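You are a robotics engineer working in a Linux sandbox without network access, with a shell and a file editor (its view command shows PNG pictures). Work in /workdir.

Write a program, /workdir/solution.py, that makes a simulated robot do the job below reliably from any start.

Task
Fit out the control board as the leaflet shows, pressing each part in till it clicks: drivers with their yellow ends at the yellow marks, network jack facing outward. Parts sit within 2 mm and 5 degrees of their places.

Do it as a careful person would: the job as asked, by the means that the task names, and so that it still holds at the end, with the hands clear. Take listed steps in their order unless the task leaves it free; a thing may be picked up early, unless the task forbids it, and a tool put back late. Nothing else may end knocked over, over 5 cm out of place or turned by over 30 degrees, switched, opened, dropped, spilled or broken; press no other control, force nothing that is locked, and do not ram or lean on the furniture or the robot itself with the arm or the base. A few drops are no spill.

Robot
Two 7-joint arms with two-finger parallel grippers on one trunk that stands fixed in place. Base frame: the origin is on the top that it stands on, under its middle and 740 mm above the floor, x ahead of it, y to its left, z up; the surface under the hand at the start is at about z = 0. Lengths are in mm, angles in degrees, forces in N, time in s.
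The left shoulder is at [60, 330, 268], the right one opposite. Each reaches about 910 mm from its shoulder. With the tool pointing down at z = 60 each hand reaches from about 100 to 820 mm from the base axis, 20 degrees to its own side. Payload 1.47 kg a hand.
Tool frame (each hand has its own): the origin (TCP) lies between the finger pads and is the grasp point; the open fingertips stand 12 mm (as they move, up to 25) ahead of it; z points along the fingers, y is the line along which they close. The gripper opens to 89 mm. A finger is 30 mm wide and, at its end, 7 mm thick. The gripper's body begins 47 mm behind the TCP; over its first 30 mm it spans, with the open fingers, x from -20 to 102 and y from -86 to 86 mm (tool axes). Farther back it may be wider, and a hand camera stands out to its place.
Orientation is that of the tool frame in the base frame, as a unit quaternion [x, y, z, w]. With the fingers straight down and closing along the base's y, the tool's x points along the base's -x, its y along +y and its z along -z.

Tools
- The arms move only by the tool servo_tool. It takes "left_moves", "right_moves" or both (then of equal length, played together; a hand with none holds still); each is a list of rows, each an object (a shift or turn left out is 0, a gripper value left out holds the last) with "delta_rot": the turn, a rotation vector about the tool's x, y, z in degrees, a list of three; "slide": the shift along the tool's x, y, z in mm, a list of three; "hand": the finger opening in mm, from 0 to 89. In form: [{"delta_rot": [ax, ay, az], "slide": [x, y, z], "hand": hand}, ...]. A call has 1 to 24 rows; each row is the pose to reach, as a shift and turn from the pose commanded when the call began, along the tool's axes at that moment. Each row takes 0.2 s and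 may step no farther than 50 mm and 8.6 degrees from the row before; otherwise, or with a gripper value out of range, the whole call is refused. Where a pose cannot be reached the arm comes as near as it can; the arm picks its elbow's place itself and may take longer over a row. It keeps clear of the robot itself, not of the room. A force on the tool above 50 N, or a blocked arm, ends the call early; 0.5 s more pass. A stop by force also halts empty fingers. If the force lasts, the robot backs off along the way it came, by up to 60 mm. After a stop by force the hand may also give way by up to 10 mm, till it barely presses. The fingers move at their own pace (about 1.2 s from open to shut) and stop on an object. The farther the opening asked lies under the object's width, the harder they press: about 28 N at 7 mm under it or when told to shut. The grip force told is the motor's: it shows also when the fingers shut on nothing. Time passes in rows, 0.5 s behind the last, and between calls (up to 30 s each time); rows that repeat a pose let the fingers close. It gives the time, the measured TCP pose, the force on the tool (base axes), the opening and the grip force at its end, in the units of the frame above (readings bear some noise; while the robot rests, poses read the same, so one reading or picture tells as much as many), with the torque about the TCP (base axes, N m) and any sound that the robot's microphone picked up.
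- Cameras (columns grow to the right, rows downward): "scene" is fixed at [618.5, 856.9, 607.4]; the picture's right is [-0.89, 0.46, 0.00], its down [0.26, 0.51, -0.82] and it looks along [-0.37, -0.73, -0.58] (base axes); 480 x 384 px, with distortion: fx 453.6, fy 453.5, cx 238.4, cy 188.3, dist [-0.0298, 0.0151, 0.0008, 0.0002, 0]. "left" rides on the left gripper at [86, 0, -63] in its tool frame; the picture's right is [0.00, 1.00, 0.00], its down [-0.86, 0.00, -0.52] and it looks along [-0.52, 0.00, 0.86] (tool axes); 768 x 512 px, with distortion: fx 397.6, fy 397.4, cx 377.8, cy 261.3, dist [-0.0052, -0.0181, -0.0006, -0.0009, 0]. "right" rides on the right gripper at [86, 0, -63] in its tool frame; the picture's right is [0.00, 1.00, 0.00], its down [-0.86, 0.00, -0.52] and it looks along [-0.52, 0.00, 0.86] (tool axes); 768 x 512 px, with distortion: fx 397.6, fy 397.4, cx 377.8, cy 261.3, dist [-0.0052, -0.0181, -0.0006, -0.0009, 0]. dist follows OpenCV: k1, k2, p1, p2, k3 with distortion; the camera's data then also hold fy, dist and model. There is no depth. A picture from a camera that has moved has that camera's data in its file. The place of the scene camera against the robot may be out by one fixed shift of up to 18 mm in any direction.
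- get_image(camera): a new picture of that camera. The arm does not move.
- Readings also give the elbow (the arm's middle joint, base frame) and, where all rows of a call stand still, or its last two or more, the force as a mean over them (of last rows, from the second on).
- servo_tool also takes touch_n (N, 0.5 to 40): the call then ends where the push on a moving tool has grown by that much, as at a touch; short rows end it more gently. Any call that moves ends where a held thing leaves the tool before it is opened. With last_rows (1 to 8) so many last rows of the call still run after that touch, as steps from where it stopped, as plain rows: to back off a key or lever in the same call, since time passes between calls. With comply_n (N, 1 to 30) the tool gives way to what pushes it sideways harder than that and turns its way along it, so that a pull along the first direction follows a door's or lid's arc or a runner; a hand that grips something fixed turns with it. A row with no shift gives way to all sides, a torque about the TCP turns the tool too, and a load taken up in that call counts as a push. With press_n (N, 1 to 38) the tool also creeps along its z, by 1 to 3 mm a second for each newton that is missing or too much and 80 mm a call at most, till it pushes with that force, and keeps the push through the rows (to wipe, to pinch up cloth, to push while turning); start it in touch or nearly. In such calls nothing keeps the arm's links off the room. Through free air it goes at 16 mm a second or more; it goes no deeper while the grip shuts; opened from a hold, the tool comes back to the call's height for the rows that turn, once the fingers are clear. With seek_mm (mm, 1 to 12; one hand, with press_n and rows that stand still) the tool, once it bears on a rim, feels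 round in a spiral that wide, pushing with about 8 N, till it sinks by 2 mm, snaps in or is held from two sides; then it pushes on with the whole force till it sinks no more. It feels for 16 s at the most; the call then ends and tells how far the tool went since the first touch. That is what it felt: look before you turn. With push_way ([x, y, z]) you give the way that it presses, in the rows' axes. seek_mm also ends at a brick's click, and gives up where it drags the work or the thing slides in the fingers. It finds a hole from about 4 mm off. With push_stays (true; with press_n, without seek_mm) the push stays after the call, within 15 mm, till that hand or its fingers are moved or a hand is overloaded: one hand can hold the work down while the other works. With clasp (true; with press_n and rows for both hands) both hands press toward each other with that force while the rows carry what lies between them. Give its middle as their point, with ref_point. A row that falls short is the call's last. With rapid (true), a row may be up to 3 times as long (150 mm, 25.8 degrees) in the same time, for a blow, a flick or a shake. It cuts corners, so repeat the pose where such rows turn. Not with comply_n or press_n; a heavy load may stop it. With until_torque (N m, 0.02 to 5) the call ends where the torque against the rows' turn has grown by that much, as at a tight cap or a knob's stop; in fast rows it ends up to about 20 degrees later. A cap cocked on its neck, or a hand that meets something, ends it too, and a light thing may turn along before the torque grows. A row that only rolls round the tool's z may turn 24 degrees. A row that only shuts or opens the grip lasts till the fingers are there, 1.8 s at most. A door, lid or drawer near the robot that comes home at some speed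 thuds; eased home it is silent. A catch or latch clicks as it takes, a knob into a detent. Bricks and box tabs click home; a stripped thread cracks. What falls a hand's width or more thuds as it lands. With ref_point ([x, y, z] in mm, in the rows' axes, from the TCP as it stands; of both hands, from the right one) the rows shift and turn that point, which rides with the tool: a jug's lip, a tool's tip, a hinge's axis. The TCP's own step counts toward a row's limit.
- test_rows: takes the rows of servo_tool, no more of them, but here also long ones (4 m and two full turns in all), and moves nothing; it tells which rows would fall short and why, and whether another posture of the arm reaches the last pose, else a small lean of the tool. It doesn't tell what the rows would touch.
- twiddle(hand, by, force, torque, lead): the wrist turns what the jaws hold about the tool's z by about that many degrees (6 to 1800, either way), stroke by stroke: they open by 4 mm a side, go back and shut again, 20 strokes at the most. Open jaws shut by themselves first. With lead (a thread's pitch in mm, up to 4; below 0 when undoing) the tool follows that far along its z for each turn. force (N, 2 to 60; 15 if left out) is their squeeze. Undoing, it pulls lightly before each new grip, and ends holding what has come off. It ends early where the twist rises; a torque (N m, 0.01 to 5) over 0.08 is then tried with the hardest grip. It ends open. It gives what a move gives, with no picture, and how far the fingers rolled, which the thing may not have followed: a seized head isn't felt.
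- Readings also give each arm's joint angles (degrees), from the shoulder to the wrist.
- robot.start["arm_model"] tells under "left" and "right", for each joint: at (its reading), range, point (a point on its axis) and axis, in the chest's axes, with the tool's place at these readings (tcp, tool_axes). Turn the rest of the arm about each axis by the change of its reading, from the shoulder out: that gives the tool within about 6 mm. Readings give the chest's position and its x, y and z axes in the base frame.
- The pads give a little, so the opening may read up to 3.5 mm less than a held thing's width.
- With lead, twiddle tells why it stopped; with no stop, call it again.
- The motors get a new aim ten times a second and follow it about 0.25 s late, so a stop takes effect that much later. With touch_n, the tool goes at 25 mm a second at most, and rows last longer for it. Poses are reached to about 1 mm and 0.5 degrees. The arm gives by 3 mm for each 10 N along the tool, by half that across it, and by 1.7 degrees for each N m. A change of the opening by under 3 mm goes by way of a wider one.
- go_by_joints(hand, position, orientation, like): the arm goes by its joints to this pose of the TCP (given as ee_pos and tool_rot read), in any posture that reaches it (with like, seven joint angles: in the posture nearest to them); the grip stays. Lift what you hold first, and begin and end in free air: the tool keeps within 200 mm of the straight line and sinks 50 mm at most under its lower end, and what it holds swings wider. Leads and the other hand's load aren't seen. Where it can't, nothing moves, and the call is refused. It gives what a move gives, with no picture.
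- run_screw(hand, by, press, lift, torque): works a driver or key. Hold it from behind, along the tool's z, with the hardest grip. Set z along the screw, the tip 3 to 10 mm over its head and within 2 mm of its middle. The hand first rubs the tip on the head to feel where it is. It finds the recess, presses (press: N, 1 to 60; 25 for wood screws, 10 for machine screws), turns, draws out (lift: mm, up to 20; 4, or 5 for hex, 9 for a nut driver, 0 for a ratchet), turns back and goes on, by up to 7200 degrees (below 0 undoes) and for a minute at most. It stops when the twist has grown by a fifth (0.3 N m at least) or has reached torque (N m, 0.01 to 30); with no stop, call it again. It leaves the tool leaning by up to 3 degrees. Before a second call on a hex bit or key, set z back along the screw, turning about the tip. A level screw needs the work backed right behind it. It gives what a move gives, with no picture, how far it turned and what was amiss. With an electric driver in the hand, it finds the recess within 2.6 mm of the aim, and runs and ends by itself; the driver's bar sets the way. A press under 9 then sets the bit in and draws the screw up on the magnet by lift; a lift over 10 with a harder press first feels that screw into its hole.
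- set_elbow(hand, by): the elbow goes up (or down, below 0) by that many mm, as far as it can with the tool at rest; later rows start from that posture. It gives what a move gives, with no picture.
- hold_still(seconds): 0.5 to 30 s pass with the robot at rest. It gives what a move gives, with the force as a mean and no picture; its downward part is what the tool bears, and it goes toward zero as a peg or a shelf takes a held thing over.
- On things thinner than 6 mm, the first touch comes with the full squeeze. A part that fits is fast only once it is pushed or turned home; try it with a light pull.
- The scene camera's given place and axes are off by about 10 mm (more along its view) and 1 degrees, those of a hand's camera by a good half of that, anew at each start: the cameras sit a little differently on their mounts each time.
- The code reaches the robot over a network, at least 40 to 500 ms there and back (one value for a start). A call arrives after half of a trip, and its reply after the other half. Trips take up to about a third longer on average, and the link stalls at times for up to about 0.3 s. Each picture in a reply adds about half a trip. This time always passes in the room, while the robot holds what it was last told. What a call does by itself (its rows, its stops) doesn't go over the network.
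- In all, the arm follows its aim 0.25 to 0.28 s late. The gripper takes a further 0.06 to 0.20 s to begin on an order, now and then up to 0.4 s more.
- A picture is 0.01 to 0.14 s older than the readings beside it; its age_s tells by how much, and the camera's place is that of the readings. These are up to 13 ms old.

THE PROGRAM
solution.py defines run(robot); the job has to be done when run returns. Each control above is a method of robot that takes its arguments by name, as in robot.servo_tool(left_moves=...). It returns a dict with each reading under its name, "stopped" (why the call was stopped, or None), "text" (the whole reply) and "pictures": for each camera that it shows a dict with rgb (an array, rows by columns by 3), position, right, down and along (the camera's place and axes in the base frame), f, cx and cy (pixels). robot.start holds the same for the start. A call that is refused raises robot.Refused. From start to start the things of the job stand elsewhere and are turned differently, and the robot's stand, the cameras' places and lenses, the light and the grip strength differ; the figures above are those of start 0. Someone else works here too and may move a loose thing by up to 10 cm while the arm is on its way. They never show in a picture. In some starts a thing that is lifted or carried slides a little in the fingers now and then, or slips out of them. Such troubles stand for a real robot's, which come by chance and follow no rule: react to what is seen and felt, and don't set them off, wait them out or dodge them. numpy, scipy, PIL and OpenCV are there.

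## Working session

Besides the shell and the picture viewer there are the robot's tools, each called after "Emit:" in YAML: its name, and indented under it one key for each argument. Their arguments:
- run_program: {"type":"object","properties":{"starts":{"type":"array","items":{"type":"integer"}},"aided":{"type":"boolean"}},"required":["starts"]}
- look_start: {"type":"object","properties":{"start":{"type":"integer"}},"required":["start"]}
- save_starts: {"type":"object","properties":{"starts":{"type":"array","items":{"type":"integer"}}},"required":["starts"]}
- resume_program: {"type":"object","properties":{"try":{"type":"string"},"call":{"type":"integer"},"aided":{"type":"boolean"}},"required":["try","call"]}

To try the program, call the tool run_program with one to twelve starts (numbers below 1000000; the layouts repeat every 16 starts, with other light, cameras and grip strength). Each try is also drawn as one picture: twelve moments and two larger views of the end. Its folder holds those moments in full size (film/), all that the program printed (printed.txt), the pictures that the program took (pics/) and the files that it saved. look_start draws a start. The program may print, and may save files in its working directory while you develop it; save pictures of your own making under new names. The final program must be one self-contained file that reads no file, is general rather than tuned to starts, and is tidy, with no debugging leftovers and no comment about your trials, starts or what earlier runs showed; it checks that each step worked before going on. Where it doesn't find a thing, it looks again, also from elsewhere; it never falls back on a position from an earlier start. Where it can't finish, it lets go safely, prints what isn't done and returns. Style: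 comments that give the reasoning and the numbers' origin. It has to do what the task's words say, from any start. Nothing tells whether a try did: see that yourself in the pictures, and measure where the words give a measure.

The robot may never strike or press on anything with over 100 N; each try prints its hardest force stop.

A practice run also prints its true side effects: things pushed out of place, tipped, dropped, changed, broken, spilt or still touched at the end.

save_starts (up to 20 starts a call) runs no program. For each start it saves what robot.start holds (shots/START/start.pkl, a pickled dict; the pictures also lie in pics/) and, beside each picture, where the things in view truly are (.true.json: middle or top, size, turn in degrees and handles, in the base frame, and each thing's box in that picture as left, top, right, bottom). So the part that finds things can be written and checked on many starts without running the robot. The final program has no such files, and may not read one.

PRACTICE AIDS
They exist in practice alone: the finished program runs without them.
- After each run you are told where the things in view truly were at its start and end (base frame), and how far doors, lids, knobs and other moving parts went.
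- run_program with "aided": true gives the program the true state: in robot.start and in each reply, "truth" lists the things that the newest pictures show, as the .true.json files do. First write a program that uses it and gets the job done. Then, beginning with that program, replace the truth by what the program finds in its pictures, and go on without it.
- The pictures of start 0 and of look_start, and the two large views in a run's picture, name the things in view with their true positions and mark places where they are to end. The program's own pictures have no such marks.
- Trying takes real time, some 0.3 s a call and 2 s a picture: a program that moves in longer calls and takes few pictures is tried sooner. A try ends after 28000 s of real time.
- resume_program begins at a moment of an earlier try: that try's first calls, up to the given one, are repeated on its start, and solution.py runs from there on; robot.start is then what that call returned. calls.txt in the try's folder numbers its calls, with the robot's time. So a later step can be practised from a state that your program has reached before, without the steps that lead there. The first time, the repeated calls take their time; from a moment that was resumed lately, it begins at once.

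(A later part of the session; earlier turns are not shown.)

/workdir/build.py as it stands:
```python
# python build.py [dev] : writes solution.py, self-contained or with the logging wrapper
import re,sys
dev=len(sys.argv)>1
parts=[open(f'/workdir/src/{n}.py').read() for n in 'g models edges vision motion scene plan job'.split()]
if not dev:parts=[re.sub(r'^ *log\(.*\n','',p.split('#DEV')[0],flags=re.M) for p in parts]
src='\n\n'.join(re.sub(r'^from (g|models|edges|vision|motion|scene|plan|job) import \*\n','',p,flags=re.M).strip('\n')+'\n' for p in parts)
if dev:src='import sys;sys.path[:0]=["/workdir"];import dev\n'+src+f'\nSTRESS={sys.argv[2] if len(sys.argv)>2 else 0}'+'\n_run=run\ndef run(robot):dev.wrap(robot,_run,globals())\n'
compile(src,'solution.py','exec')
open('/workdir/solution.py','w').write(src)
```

```bash
cd /workdir && cat state.py resume.py; tail -45 dev.py | cut -c1-220 | head -60; sed -n 266,274p runs/032_start68/calls.txt | cut -c1-150
```

```text
# python state.py RUN_START call [srcdir] : saves what the program knew after that call, for resuming there
import sys;sys.path[:0]=['/workdir']
from replay import *
sys.path.insert(0,'/workdir/'+(sys.argv[3] if len(sys.argv)>3 else 'src_'+sys.argv[1][:3]))
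d='runs/'+sys.argv[1].replace('_','_start');n=int(sys.argv[2]);J=replay(d,n,9999);f=f'v/{sys.argv[1]}_{n}'
save_state(J,f+'.state');pickle.dump(J.robot.start,open(f+'.start','wb'))
print(f,'resume at call',sum(not isinstance(c[2],str) for c in J.robot.calls[:n]),[(t.kind.name,t.middle.round()) for t in J.scene.loose()])
# python resume.py STATE [code file] : solution.py that goes on from a saved state
import sys,os
os.system('python build.py dev');s=open('solution.py').read()
body=open(sys.argv[2]).read() if len(sys.argv)>2 else 'def go(J):\n    J.lookout.get_bearings=J.clear_board=lambda:0;J.work();J.finish()\n'
s+=body+f'\ndef _run(robot):go(dev.load_state(globals(),robot,"/workdir/v/{sys.argv[1]}.state"))\n'
open('solution.py','w').write(s)
    def identify(self,photos,spot,kinds):
        ok=ident(self,photos,spot,kinds);T=log.sink.__self__.truth
        if T:
            m=self.things[-1].middle if ok else spot;t=min(T,key=lambda t:np.linalg.norm(t['centre']-m));R=self.things[-1].pose.R if ok else np.eye(3)
            log('  TRUE','found' if ok else 'REJECTED',t['name'],t['centre'],'off %.1f'%np.linalg.norm(t['centre']-m),'tilt %d/%.0f yaw %d/%.0f'%(t['tilt'],np.degrees(np.arccos(np.clip(R[2,2],-1,1))),t['yaw'],np.degrees(
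        return ok
    Scene.identify=identify
    if G.get('STRESS'):
        press=Job.press_home;done=set();Pose=G['Pose']
        def press_home(self,hold):
            arm=hold.arm;key=tuple(hold.place.p.round());rng=np.random.default_rng(int(abs(arm.mount.p.sum()*1e4+sum(key))))
            if key not in done and (done.add(key) or rng.random()<G['STRESS']):
                for _ in range(20):
                    p=self.scene.board([*rng.uniform((-115,-70),(115,70)),rng.uniform(45,70)]);P=Pose(p,G['turn']([0,0,rng.uniform(-50,50)])@hold.place.R)
                    try:arm.go(arm.chain.solve([P*arm.grasp.pose],hold.q)[0])
                    except G['NoWay']:continue
                    log('STRESS drop',arm.load.kind.name,self.scene.board.inv()(p));arm.grip(arm.grasp.width+8);arm.check_load()
            return press(self,hold)
        Job.press_home=press_home
def wrap(robot,main,G):
    R=Rec(robot);G['log'].sink=R.log;t=time.process_time();hook(G)
    try:main(R)
    except BaseException:R.log(traceback.format_exc());raise
    finally:
        R.log('END cpu %.0f mem %d'%(time.process_time()-t,resource.getrusage(0).ru_maxrss/1024));pickle.dump(dict(start=strip(robot.start),calls=R.calls),open('rec.pkl','wb'))
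class Hybrid:
    """Replays the first n recorded calls, then goes on with the live robot."""
    def __init__(s,robot,d,n):
        from replay import Replay
        s.live,s.rep,s.n=robot,Replay(d),n;s.start=s.rep.start;s.Refused=s.rep.Refused=robot.Refused
    def __getattr__(s,name):return getattr(s.rep if s.rep.n<s.n else s.live,name)
def save_state(J,f):
    P=lambda p:p and (p.p,p.R);sc=J.scene
    pickle.dump(dict(fix=[P(sc.board),P(sc.sheet),P(sc.rack)],things=[(t.kind.name,P(t.pose),t.seated) for t in sc.things if not t.held],
      hints=[(h.middle,[(k.name,v) for k,v in h.fits.items()],h.distance) for h in sc.hints],unseen=sc.unseen,arms=[(P(a.mount),a.table,None,P(a.camera)) for a in J.arms]),open(f,'wb'))
def load_state(G,robot,f):
    """A Job on a resumed robot, with what an earlier try knew at that moment."""
    S=pickle.load(open(f,'rb'));P=lambda p:p and G['Pose'](*p);K={k.name:k for k,_ in G['STEPS']}
    S0=pickle.load(open(f.replace('.state','.start'),'rb'));live=robot.start;robot.start=S0;J=G['Job'](robot);sc=J.scene
    sc.board,sc.sheet,sc.rack=map(P,S['fix']);sc.unseen=S['unseen']
    for n,p,seated in S['things']:sc.things.append(G['Thing'](K[n],P(p)));sc.things[-1].seated=seated
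    for m,fits,d in S['hints']:fits={K[n]:v for n,v in fits};sc.hints.append(G['Hint'](m,next(F for F in G['FAMILIES'] if set(F.kinds)==set(fits)),fits,d))
    r=robot.hold_still(seconds=.5)
    for a,(m,t,_,c) in zip(J.arms,S['arms']):a.mount,a.table=P(m),t;a.read(r);a.aim=a.pose
    return J
266 522.3 s servo_tool
267 523.6 s servo_tool
268 537.1 s servo_tool
269 538.5 s servo_tool
270 539.8 s servo_tool
271 540.2 s get_image
272 546.0 s go_by_joints
273 548.5 s go_by_joints
274 548.8 s get_image
```

```bash
cd /workdir && ls && wc -l src/*.py
```

```text
__pycache__
an1.py
avg.py
avg2.py
ba.py
ba2.py
base.py
build.py
cal.py
cal14.pkl
cal14.py
cal14b.pkl
cal14b.py
calls.py
cam.py
cmp.py
col.npy
col.py
col2.py
collect.py
colplot.py
crops.py
d2.py
d3.py
d48.py
d49.py
d50.py
d53.py
d54.py
d55.py
d56.py
d57.py
d62.py
d65.py
d65b.py
data.py
dbg.py
dc.py
dc2.py
dc3.py
dc4.py
dev.py
e1.py
e2.py
ev.py
ex.py
ex3.py
fh.py
fitboard.py
fitparts.py
fp2.py
g1.out
g2.out
g3.out
geo.py
grab.py
grab2.py
h.pkl
idv.py
lab.pkl
lab.py
lay.py
lg.py
lg2.py
mc.py
mont.py
o1.py
o1.txt
o2.txt
old_motion.py
own.py
p0.out
p1.out
p2.out
pal.py
pal_a.txt
pal_b.txt
pal_c.txt
pal_d.txt
pal_e.txt
palcmp.py
pic.py
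pics
rect.py
replay.py
resume.py
runs
seat.py
shots
show.py
solution.py
src
src_025
src_026
src_027
src_031
src_032
src_032b
start0
state.py
sub.py
t1.py
t2.py
t3.py
t4.py
t5.py
tb.py
th.py
th2.py
th3.py
th4.py
th5.py
tint.py
tint2.py
tint3.py
tm.out
tm.py
tp.py
ts.py
tv.py
v
x1.py
x2.py
    80 src/edges.py
   218 src/g.py
   499 src/job.py
   144 src/models.py
   351 src/motion.py
   380 src/plan.py
   322 src/scene.py
   339 src/vision.py
  2333 total
```

```bash
cd /workdir && cat src/job.py
```

```text
from plan import *

# ---------------------------------------------------------------------------------------------------------------------
# Looking
# ---------------------------------------------------------------------------------------------------------------------

CLOSE, FAR = 190, 440  # camera distances: half a millimetre a pixel for locating, and about one for searching
Stance = namedtuple('Stance', 'cost arm q camera')


class Lookout:
    """Takes the hand cameras where they are needed. One arm works at a time while the other is parked."""

    def __init__(self, robot, scene, arms):
        self.robot, self.scene, self.arms = robot, scene, arms
        self.nearer = cycle((330, 270, 390))  # each new search has other viewpoints
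        for arm in arms:
            arm.table = USUAL_TABLE
            for camera in ('scene', arm.other.side, arm.side):
                arm.table = table_colour(robot.start['pictures'][camera]['rgb'], arm.table)

    def photo(self, arm):
        picture = self.robot.get_image(camera=arm.side)['pictures'][arm.side]
        arm.table = table_colour(picture['rgb'], arm.table)
        mine, theirs = hand_solids(round(arm.opening))[IN_SIGHT], hand_solids(round(arm.other.opening))
        robot = np.vstack([TRUNK, arm.body(hand=mine), arm.other.body(hand=theirs)])
        return Photo(picture, arm.mount, arm.table, robot)

    @staticmethod
    def blockers(stance):
        """What of the robot would be before the camera."""
        arm = stance.arm
        return np.vstack([TRUNK, arm.body(stance.q, arm.hand()[IN_SIGHT]), arm.other.body(arm.other.parking)])

    def stances(self, arms, targets, distances, pitches, heading_step, aim=(0, 0)):
        """Free postures that show a target at a place of the picture (aim, as tangents); the cost is the way there."""
        found, turns = [], [facing(heading, pitch) for heading in range(0, 360, heading_step) for pitch in pitches]
        for arm in arms:
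            tools = [Pose(target - R @ arm.camera(distance * unit([*aim, 1])), R)
                     for target in targets for distance in distances for R in turns]
            q = arm.chain.solve(tools)
            room = arm.room_for(q, np.vstack([arm.surroundings(), LOW]))
            costs = strain(q) + 0.3 * np.abs(q - arm.q).max(1) + 0.6 * (not arm.other.parked())
            found += [Stance(costs[k], arm, q[k], tools[k] * arm.camera) for k in np.flatnonzero(room > 12)]
        return found

    def visit(self, stances):
        """(arm, photo) from the best stance to which there is a way."""
        for stance in sorted(stances, key=lambda stance: stance.cost)[:6]:
            try:
                stance.arm.go(stance.q)
            except NoWay:
                continue
            return stance.arm, self.photo(stance.arm)
        raise NoWay('no view of the place can be had')

    def look_at(self, target, distance, earlier=(), arms=None, aim=(0, 0)):
        """(arm, photo) of a place: unhidden, and at best 32 degrees off the vertical, so that top and sides show,
        and 48 degrees away from the earlier photos, so that together they give the depth."""
        stances, solids, distances = [], self.scene.contents()[0], (distance, 1.35 * distance)
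        for stance in self.stances(arms or self.arms, [target], distances, (-25, -10, 0, 12), 15, aim):
            way, far = unit(stance.camera.p - target), np.linalg.norm(stance.camera.p - target)
            likeness = max((way @ unit(photo.pose.p - target) for photo in earlier), default=0)
            slant, nearest = np.degrees(np.arccos([way[2], min(likeness, 1)]))
            cost = 0.05 * abs(slant - 32) + 0.1 * max(48 - nearest, 0) + 3 * far / distance
            stances.append(stance._replace(cost=stance.cost + cost))
        ring = target + np.array([[9 * np.cos(a), 9 * np.sin(a), -4] for a in np.arange(8) * np.pi / 4])
        return self.visit([stance._replace(cost=stance.cost + 3 * hidden(ring, stance.camera.p, solids).mean()
                                           + 9 * hidden(ring, stance.camera.p, self.blockers(stance)).mean())
                           for stance in sorted(stances, key=lambda stance: stance.cost)[:80]])

    def survey(self, distance, least):
        """(arm, photo) that shows the most unseen cells, a cost of 1 counting as 12; None if none shows `least`."""
        unseen, solids = self.scene.unseen, self.scene.contents()[0]
        if len(unseen) < least:
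            return None
        stances = self.stances(self.arms, unseen[::len(unseen) // 12 + 1], [distance], (-15, 0), 30)
        stances.sort(key=lambda stance: 12 * stance.cost - in_view(unseen, stance.camera, NOTHING).sum())
        gains = [in_view(unseen, stance.camera, np.vstack([solids, self.blockers(stance)])).sum()
                 for stance in stances[:150]]
        log('survey', len(unseen), max(gains, default=0))
        stances = [stance._replace(cost=12 * stance.cost - gain)
                   for stance, gain in zip(stances, gains) if gain >= least]
        return self.visit(stances) if stances else None

    def get_bearings(self):
        """Finds board, leaflet and rack, calibrates the cameras, and gathers hints of the parts."""
        scene, shots = self.scene, []
        for arm in self.arms:  # high over the leaflet, and with the fingers near enough to pass through tight places
            arm.line(arm.aim.moved(UP * max(360 - arm.aim.p[2], 0)), opening=30)
        # From 480 mm a photo takes in about 900 by 600 mm; these aims cover what both hands can reach.
        for target in ((330, 180, 0), (330, 180, 0), (450, 350, 0), (300, 0, 0), (500, 100, 0)):
            shots.append(self.look_at(np.array(target), 480, [photo for _, photo in shots], self.arms[:1]))
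            scene.find_board(shots[-1][1])
            if scene.board:
                break
        else:
            raise Trouble('the board is not to be seen')
        scene.unseen = scene.cells(450)
        scene.cross_off(shots[-1][1])
        while len(shots) < 9 and (shot := self.survey(FAR, 45)):
            shots.append(shot)
            scene.cross_off(shot[1])
        wide = [photo for _, photo in shots]
        scene.calibrate(self.arms, shots)
        scene.find_fixtures(wide)
        if not scene.sheet:
            raise Trouble('the leaflet is not to be seen')
        # Now the hands may come low. Only with the board off the picture's middle do a camera's turns come apart.
        for arm in sorted(self.arms, key=Arm.parked):
            earlier = []
            for distance, aim in ((290, (-0.42, -0.15)), (230, (0, -0.1)), (290, (0.42, -0.15)), (260, (0, -0.25))):
                shots.append(self.look_at(scene.board.p, distance, earlier, [arm], aim))
                earlier.append(shots[-1][1])
        if min(scene.calibrate(self.arms, shots)) < 3:
            raise Trouble('the cameras cannot be calibrated')
        scene.find_fixtures(wide)
        scene.unseen = scene.cells(450)
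        for _, photo in shots:
            scene.update(photo)
        log('hints', len(scene.unseen), [(hint.middle.round().tolist(), max(hint.fits, key=hint.fits.get).name) for hint in scene.hints])

    def examine(self, hint):
        """Looks at a hint from two sides, and makes out its part and the neighbours that both photos show."""
        scene, photos, sightings = self.scene, [], []
        for _ in range(2):
            photos.append(self.look_at(hint.middle, CLOSE, photos)[1])
            sightings += scene.update(photos[-1])
            near = [other for other in scene.hints if alike(other, hint, 35)]
            if not near:
                log('nothing at', hint.middle)
                if np.isfinite(hint.distance):  # it was a trick of the light, which would come again
                    scene.dismiss(hint)
                return
            hint = min(near, key=lambda other: apart(other.middle, hint.middle))
        # Coloured parts go first, as their grey pieces give hints of their own.
        for other in sorted(scene.hints, key=lambda it: (FUSE_COVER in it.fits, apart(it.middle, hint.middle))):
            places = [new.middle for new in sightings if alike(new, other, 16)]
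            if other in scene.hints and (other is hint or (len(places) > 1 and apart(other.middle, hint.middle) < 60)):
                if not scene.identify(photos, np.mean(places or [hint.middle], 0), other.fits) and other is hint:
                    scene.dismiss(hint)

    def examine_all(self, matters):
        """Examines the hints for whose place `matters` holds."""
        for _ in range(6):
            if hints := [hint for hint in self.scene.hints if matters(hint.middle)]:
                self.examine(hints[0])

    def sweep(self, distance):
        """Looks at more of what is unseen; False if no more of it can be seen from that far."""
        before = len(self.scene.unseen)
        if shot := self.survey(distance, 2):
            self.scene.update(shot[1])
        return len(self.scene.unseen) < before

    def find(self, kind):
        """A loose part of a kind. With no hint left, what is unseen is searched, then everything again from nearer."""
        scene, distance = self.scene, FAR
        for _ in range(80):
            things = [thing for thing in scene.loose() if thing.kind is kind]
            hints = [hint for hint in scene.hints if kind in hint.fits]
            if things:
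                return min(things, key=lambda thing: apart(thing.middle, scene.board.p))
            if hints:
                self.examine(max(hints, key=lambda hint: 2 * hint.fits[kind] - max(hint.fits.values())))
            elif not self.sweep(distance):
                if distance != FAR:
                    break
                distance, scene.unseen, scene.dismissed = next(self.nearer), scene.cells(450), []
        raise Trouble(f'no {kind.name} is to be found')

    def inspect(self, things, photos):
        """A fitted part that neither these photos nor two close ones show in its seat counts as loose again."""
        for thing in things:
            closer = []
            while not any(self.scene.confirm(thing, photo) for photo in closer[-1:] or photos):
                if len(closer) == 2:
                    self.scene.lose(thing)
                    raise Trouble(f'the {thing.kind.name} is not in its seat')
                closer.append(self.look_at(thing.middle, CLOSE, closer)[1])
            photos = photos + closer

    def check_board(self):
        """Looks over all that is fitted, but for the fuses once the cover hides them."""
        things = self.scene.fitted()
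        if any(thing.kind is FUSE_COVER for thing in things):
            things = [thing for thing in things if thing.kind not in (BLUE_FUSE, RED_FUSE)]
        self.inspect(things, [self.look_at(self.scene.board.p, 1.3 * CLOSE)[1]])


# ---------------------------------------------------------------------------------------------------------------------
# The job
# ---------------------------------------------------------------------------------------------------------------------

# Joint angles at which each arm is off the bench's middle, the leaflet and the other arm's way.
PARKS = {'left': (40, 0, -95, 90, 0, 90, 0), 'right': (35, -38, 0, 123, 0, 95, 0)}
TOUCH = 8  # N: far over the readings' noise of 1 N, yet harmless to a part
PRESS = 20  # N: a part clicks at under 10, and the pads, which squeeze with 28, hold this much
DRAG = 14  # N: over what a pinned part needs to slide; more would be forcing it
RISKY = 9.5  # a plan that costs more is put off if the part can be brought to a better place
ATTEMPTS = 14  # for each step, counting the moves that only prepare it


class Job:
    def __init__(self, robot):
        self.robot, self.scene, self.trouble = robot, Scene(), None
        self.arms = [Arm(robot, side, self.scene, parking) for side, parking in PARKS.items()]
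        self.arms[0].other, self.arms[1].other = self.arms[::-1]
        self.planner, self.lookout = Planner(self.scene, self.arms), Lookout(robot, self.scene, self.arms)

    # Taking hold and letting go

    def close_on(self, arm, thing, grasp, spare):
        """From the waiting pose the hand opens, goes in and takes hold, most exactly where bite or room are scant."""
        tool, opening = thing.pose * grasp.pose, grasp.width + 2 * spare
        arm.settle(tool * Pose([0, 0, -24]), 1.0, opening=opening)
        try:
            arm.settle(tool, 0.35 if grasp.bite < 7 or spare < 4 else 0.8, touch_n=TOUCH)
        except Trouble:
            if np.linalg.norm(arm.pose.p - tool.p) > 1.5:  # a touch on the bench at the very end does no harm
                raise
        miss = (tool.inv() * arm.pose).p * [1, 0, 1]  # along y the fingers centre the part
        arm.grip(grasp.width - 8)  # 7 mm under the width give the full squeeze
        log('closed', arm.side, arm.opening, grasp.width, miss, arm.force)
        if not arm.pinches(grasp):
            arm.let_go(opening)
            raise Trouble(f'the fingers missed the {thing.kind.name}')
        arm.grasp, arm.load, thing.held = grasp._replace(pose=grasp.pose * Pose(miss)), thing, True

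    def wait_at(self, hold, pose):
        """Goes to a pose next to a hold; if that fails, the next plan prefers another hold."""
        arm = hold.arm
        try:
            arm.go(arm.chain.solve([pose], hold.q)[0])
        except Trouble:
            self.planner.failures.append((arm, hold.place * hold.grasp.pose))
            raise

    def approach(self, thing, hold):
        """Goes to the waiting pose, and makes sure that nobody has moved the part or put another next to it."""
        arm, scene = hold.arm, self.scene
        self.wait_at(hold, thing.pose * hold.grasp.pose * BACK)
        photo = self.lookout.photo(arm)
        if not scene.confirm(thing, photo):
            scene.lose(thing)
            scene.update(photo)
            raise Trouble(f'the {thing.kind.name} is no longer where it was')
        scene.update(photo)
        if thing not in scene.things or any(apart(hint.middle, thing.middle) < 45 for hint in scene.hints):
            raise Trouble(f'something has changed next to the {thing.kind.name}')

    @contextmanager
    def or_leave(self, thing, hold):
        """After a trouble the part is left where it is, to be looked at again and taken in another way."""
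        arm, tool = hold.arm, thing.pose * hold.grasp.pose
        try:
            yield
        except Trouble:
            self.planner.failures.append((arm, tool))
            self.scene.lose(thing)
            if arm.load:
                arm.let_go(hold.grasp.width + 2 * hold.spare)
            raise

    def take(self, thing, hold):
        """Takes hold of a part where it lies, and slides it along the hold's way."""
        arm = hold.arm
        self.approach(thing, hold)
        with self.or_leave(thing, hold):
            self.close_on(arm, thing, hold.grasp, hold.spare)
            if hold.way.any():
                arm.line(arm.aim.moved(hold.way), step=3, touch_n=DRAG)
                log('slid', arm.force, arm.opening)

    def pick(self, thing, hold):
        """Takes and lifts a part, gently for the first 12 mm, in which it may be caught on something."""
        arm = hold.arm
        self.take(thing, hold)
        with self.or_leave(thing, hold):
            arm.line(arm.aim.moved(12 * UP), touch_n=DRAG)
        arm.line(arm.aim.moved(LIFT - 12 * UP))
        arm.check_load()

    def refit(self, arm, cameras):
        """Measures how the part sits in the hand: it can slide along the pads and turn between them, no more."""
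        photos = [self.lookout.photo(camera) for camera in cameras]
        arm.check_load()
        thing, axes = arm.load, np.kron(np.eye(2), arm.pose.R)
        prior = axes @ np.diag(1 / np.square([0.7, 0.7, 0.7, 0.5, 1.5, 0.5])) @ axes.T
        looks = [self.scene.look(photo, [thing]) for photo in photos]
        match = Match(thing.shape, looks, thing.pose, prior, (4, 3, 2, 1.5))
        change = axes.T @ match.pose.since(thing.pose)
        log('refit', change, round(match.score), round(match.area), round(match.support, 2))
        thing.pose = thing.pose.moved(axes @ (change * [1, 0, 1, 0, 1, 0]))
        arm.grasp = arm.grasp._replace(pose=thing.pose.inv() * arm.pose)

    def hand_over(self, thing, plan):
        giver, taker, grasp = plan.pick.arm, plan.fitting.arm, plan.fitting.grasp
        meetings = self.planner.meetings(plan.pick._replace(grasp=giver.grasp), plan.fitting, thing)
        for _, mine, theirs in islice(meetings, 4):
            try:
                giver.go(mine)
                self.refit(giver, [giver])
                taker.travel(taker.chain.solve([thing.pose * grasp.pose * BACK], theirs)[0])
                break
            except NoWay:
                log('no meeting', np.degrees(mine), np.degrees(theirs))
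                continue
        else:
            raise Trouble('the hands find no place to meet')
        self.refit(giver, [taker, giver])
        for _ in range(8):  # if the part sits deeper in the giver's fingers than planned, the taker bites less
            if hand_gaps([giver.grasp], grasp)[0] > 0.4:
                break
            grasp = grasp._replace(pose=grasp.pose * Pose([0, 0, -0.3]))
        else:
            raise Trouble(f'the {thing.kind.name} leaves no room for the other hand')
        self.close_on(taker, thing, grasp, 4)
        giver.let_go(giver.grasp.width + 7)

    def press_home(self, hold):
        """Presses the held part into its seat till it clicks, lets go and looks at it."""
        arm, seat, thing = hold.arm, hold.place, hold.arm.load
        self.wait_at(hold, (seat * arm.grasp.pose).moved(LIFT))
        entry = self.scene.entry(thing, seat)
        for _ in range(3):
            self.refit(arm, [arm])
            goal, arm.clicked = seat * arm.grasp.pose, False
            # A part that has slid down in the fingers meets its socket early, so the last millimetres go by touch.
            arm.settle(goal.moved(UP * (entry + 6)), 0.6, touch_n=TOUCH)
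            if arm.slide(goal.moved(UP * (entry + 2)), touch_n=5) and np.linalg.norm(arm.force) < 3:
                arm.settle(arm.aim, 0.6)
            log('entry', entry, arm.pose.since(goal), arm.force)
            for _ in range(3):  # a seek may end part of the way down
                sunk = arm.seek(PRESS)
                log('pressed', arm.pose.since(goal), arm.force, arm.clicked)
                if arm.clicked or sunk < 3 or arm.pose.p[2] < goal.p[2]:
                    break
            if arm.clicked:
                break
            arm.line(arm.aim.moved(15 * UP))  # straight out of the socket first
            arm.line(goal.moved(LIFT))
        else:
            raise Trouble(f'the {thing.kind.name} does not click in')
        arm.let_go(arm.grasp.width + 2 * hold.spare)
        thing.pose, thing.seated = seat, True
        photo = self.lookout.photo(arm)
        self.scene.update(photo)
        self.lookout.inspect([thing], [photo])

    def set_down(self, hold):
        arm, thing = hold.arm, hold.arm.load
        self.wait_at(hold, (hold.place * arm.grasp.pose).moved(LIFT))
        self.refit(arm, [arm])
        arm.slide(hold.place * arm.grasp.pose, touch_n=3)
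        arm.let_go(arm.grasp.width + 10)
        self.scene.lose(thing)

    # Making room

    def shift(self, thing, limit=np.inf):
        """Takes a part to a better place; False if no grasp clearly cheaper than the limit does that."""
        pick, set_down = self.planner.shifting(thing) or (None, None)
        if pick is None or pick.cost > limit - 0.5:
            return False
        if set_down:
            self.pick(thing, pick)
            self.set_down(set_down)
        else:
            self.take(thing, pick)
            pick.arm.let_go(pick.grasp.width + 2 * pick.spare)
            self.scene.lose(thing)
        return True

    def nudge(self, thing):
        """Pushes or drags a part out of a tight place; False if there is no way to."""
        hold = self.planner.nudging(thing)
        if hold is None:
            return False
        log('nudge', thing.kind.name, show(hold))
        arm, tool = hold.arm, thing.pose * hold.grasp.pose
        self.approach(thing, hold)
        with self.or_leave(thing, hold):
            arm.settle(tool * Pose([0, 0, -24]), 1.0, opening=0)
            if hold.grasp.area:
                arm.settle(tool.moved(3 * UP), 0.5, touch_n=TOUCH)
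                arm.wipe(hold.way, TOUCH)
            else:
                arm.settle(tool, 0.5, touch_n=TOUCH)
                arm.line(tool.moved(hold.way), step=4, touch_n=TOUCH)
            arm.line(arm.aim.moved(LIFT - 2 * unit(hold.way)), opening=20)
        thing.pose = thing.pose.moved(hold.way)
        self.scene.lose(thing)
        return True

    def clear_board(self):
        """Takes off the board those loose parts that the steps before their own would hem in."""
        scene = self.scene
        self.lookout.examine_all(lambda place: scene.on_board(place, 10))
        for thing in [thing for thing in scene.loose() if scene.on_board(thing.middle, 10)]:
            earlier = takewhile(lambda step: step[0] is not thing.kind, STEPS)
            imagined = [Thing(kind, scene.board * Pose(place)) for kind, place in earlier]
            scene.things += imagined
            plan = self.planner.fitting(thing, scene.board * Pose(STEPS[len(imagined)][1]))
            scene.things = [other for other in scene.things if other not in imagined]
            if (plan is None or plan.cost > RISKY) and not self.shift(thing):
                self.nudge(thing)

    # The steps

    def install(self, kind, place):
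        """Fits a part, or makes one move that prepares for it."""
        scene, seat = self.scene, self.scene.board * Pose(place)
        thing = self.lookout.find(kind)
        self.lookout.examine_all(lambda spot: min(apart(spot, thing.middle), apart(spot, seat.p)) < 60)  # a hand's room
        if thing not in scene.things:
            return
        others, needed = [other for other in scene.loose() if other is not thing], placed(kind.shape.bulk, seat)[None]
        blocking = [other for other in others if clearance(needed, placed(other.shape.bulk, other.pose))[0] < 1]
        plan = None if blocking else self.planner.fitting(thing, seat)
        if plan is None:
            nearby = [other for other in others
                      if min(apart(other.middle, thing.middle), apart(other.middle, seat.p)) < 50]
            if not any(move(other) for move in (self.shift, self.nudge) for other in blocking or [thing] + nearby):
                for other in blocking or [thing]:  # it may not lie as it seemed to
                    scene.lose(other)
                raise Trouble(f'the {kind.name} cannot be taken hold of')
        elif plan.cost <= RISKY or not self.shift(thing, plan.pick.cost):
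            self.pick(thing, plan.pick)
            if plan.fitting.arm is not plan.pick.arm:
                self.hand_over(thing, plan)
            self.press_home(plan.fitting)

    def recover(self):
        """Frees the hands: a part that is gone may lie anywhere, and one still held is put down on a free spot."""
        scene = self.scene
        for arm in sorted(self.arms, key=lambda arm: arm.load is not None):  # an empty hand makes way first
            arm.aim = arm.pose
            if arm.load:
                arm.read(self.robot.hold_still(seconds=1))  # time for empty fingers to shut
            if arm.load and not arm.pinches(arm.grasp):
                scene.lose(arm.load)
                scene.unseen, arm.load = scene.cells(450), None
                arm.grip(10)
            if arm.room_for(arm.q, np.vstack([scene.obstacles(), LOW, arm.other.body()]))[0] < 3:
                arm.slide(arm.aim.moved(LIFT) if arm.load else arm.aim * BACK)
        for arm in self.arms:
            if arm.load:
                hold = self.planner.set_down(arm, arm.load, arm.grasp)
                if hold is None:
                    raise Trouble(f'there is no place to put the {arm.load.kind.name} down')
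                self.set_down(hold)

    def persist(self, attempts, action, *arguments):
        """Does something, freeing the hands first; True once it has passed without a trouble."""
        for _ in range(attempts):
            try:
                self.recover()
                action(*arguments)
                return True
            except (Trouble, self.robot.Refused) as trouble:
                self.trouble = trouble
                log('TROUBLE', trouble)
        return False

    def open_steps(self):
        taken = [self.scene.board.inv()(thing.pose.p) for thing in self.scene.fitted()]
        return [(kind, place) for kind, place in STEPS if not any(apart(np.array(place), other) < 1 for other in taken)]

    def work(self):
        """Always the leaflet's first open step. The board is looked over before the cover goes on, and at the end."""
        if not self.persist(2, self.lookout.get_bearings):
            return
        self.persist(3, self.clear_board)
        attempts = Counter()
        while (steps := self.open_steps()) and attempts[steps[0]] < ATTEMPTS:
            log('=====', steps[0][0].name, steps[0][1])
            attempts[steps[0]] += 1
            self.persist(1, self.install, *steps[0])
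            left = self.open_steps()
            if left != steps and (not left or left[0][0] is FUSE_COVER):
                self.persist(2, self.lookout.check_board)

    def finish(self):
        """Leaves the hands empty and clear, and tells what is not done."""
        for arm in self.arms:
            self.persist(3, arm.park)
            if arm.load:  # no free spot could be reached, so it goes down on what is under it
                with suppress(Trouble, self.robot.Refused):
                    arm.slide(arm.aim.moved(-UP * arm.load.floor), touch_n=3)
                    arm.let_go(arm.grasp.width + 10)
        if steps := self.open_steps():
            print('Not fitted:', ', '.join(kind.name for kind, _ in steps), f'({self.trouble})')


def run(robot):
    job = Job(robot)
    job.work()
    job.finish()
```

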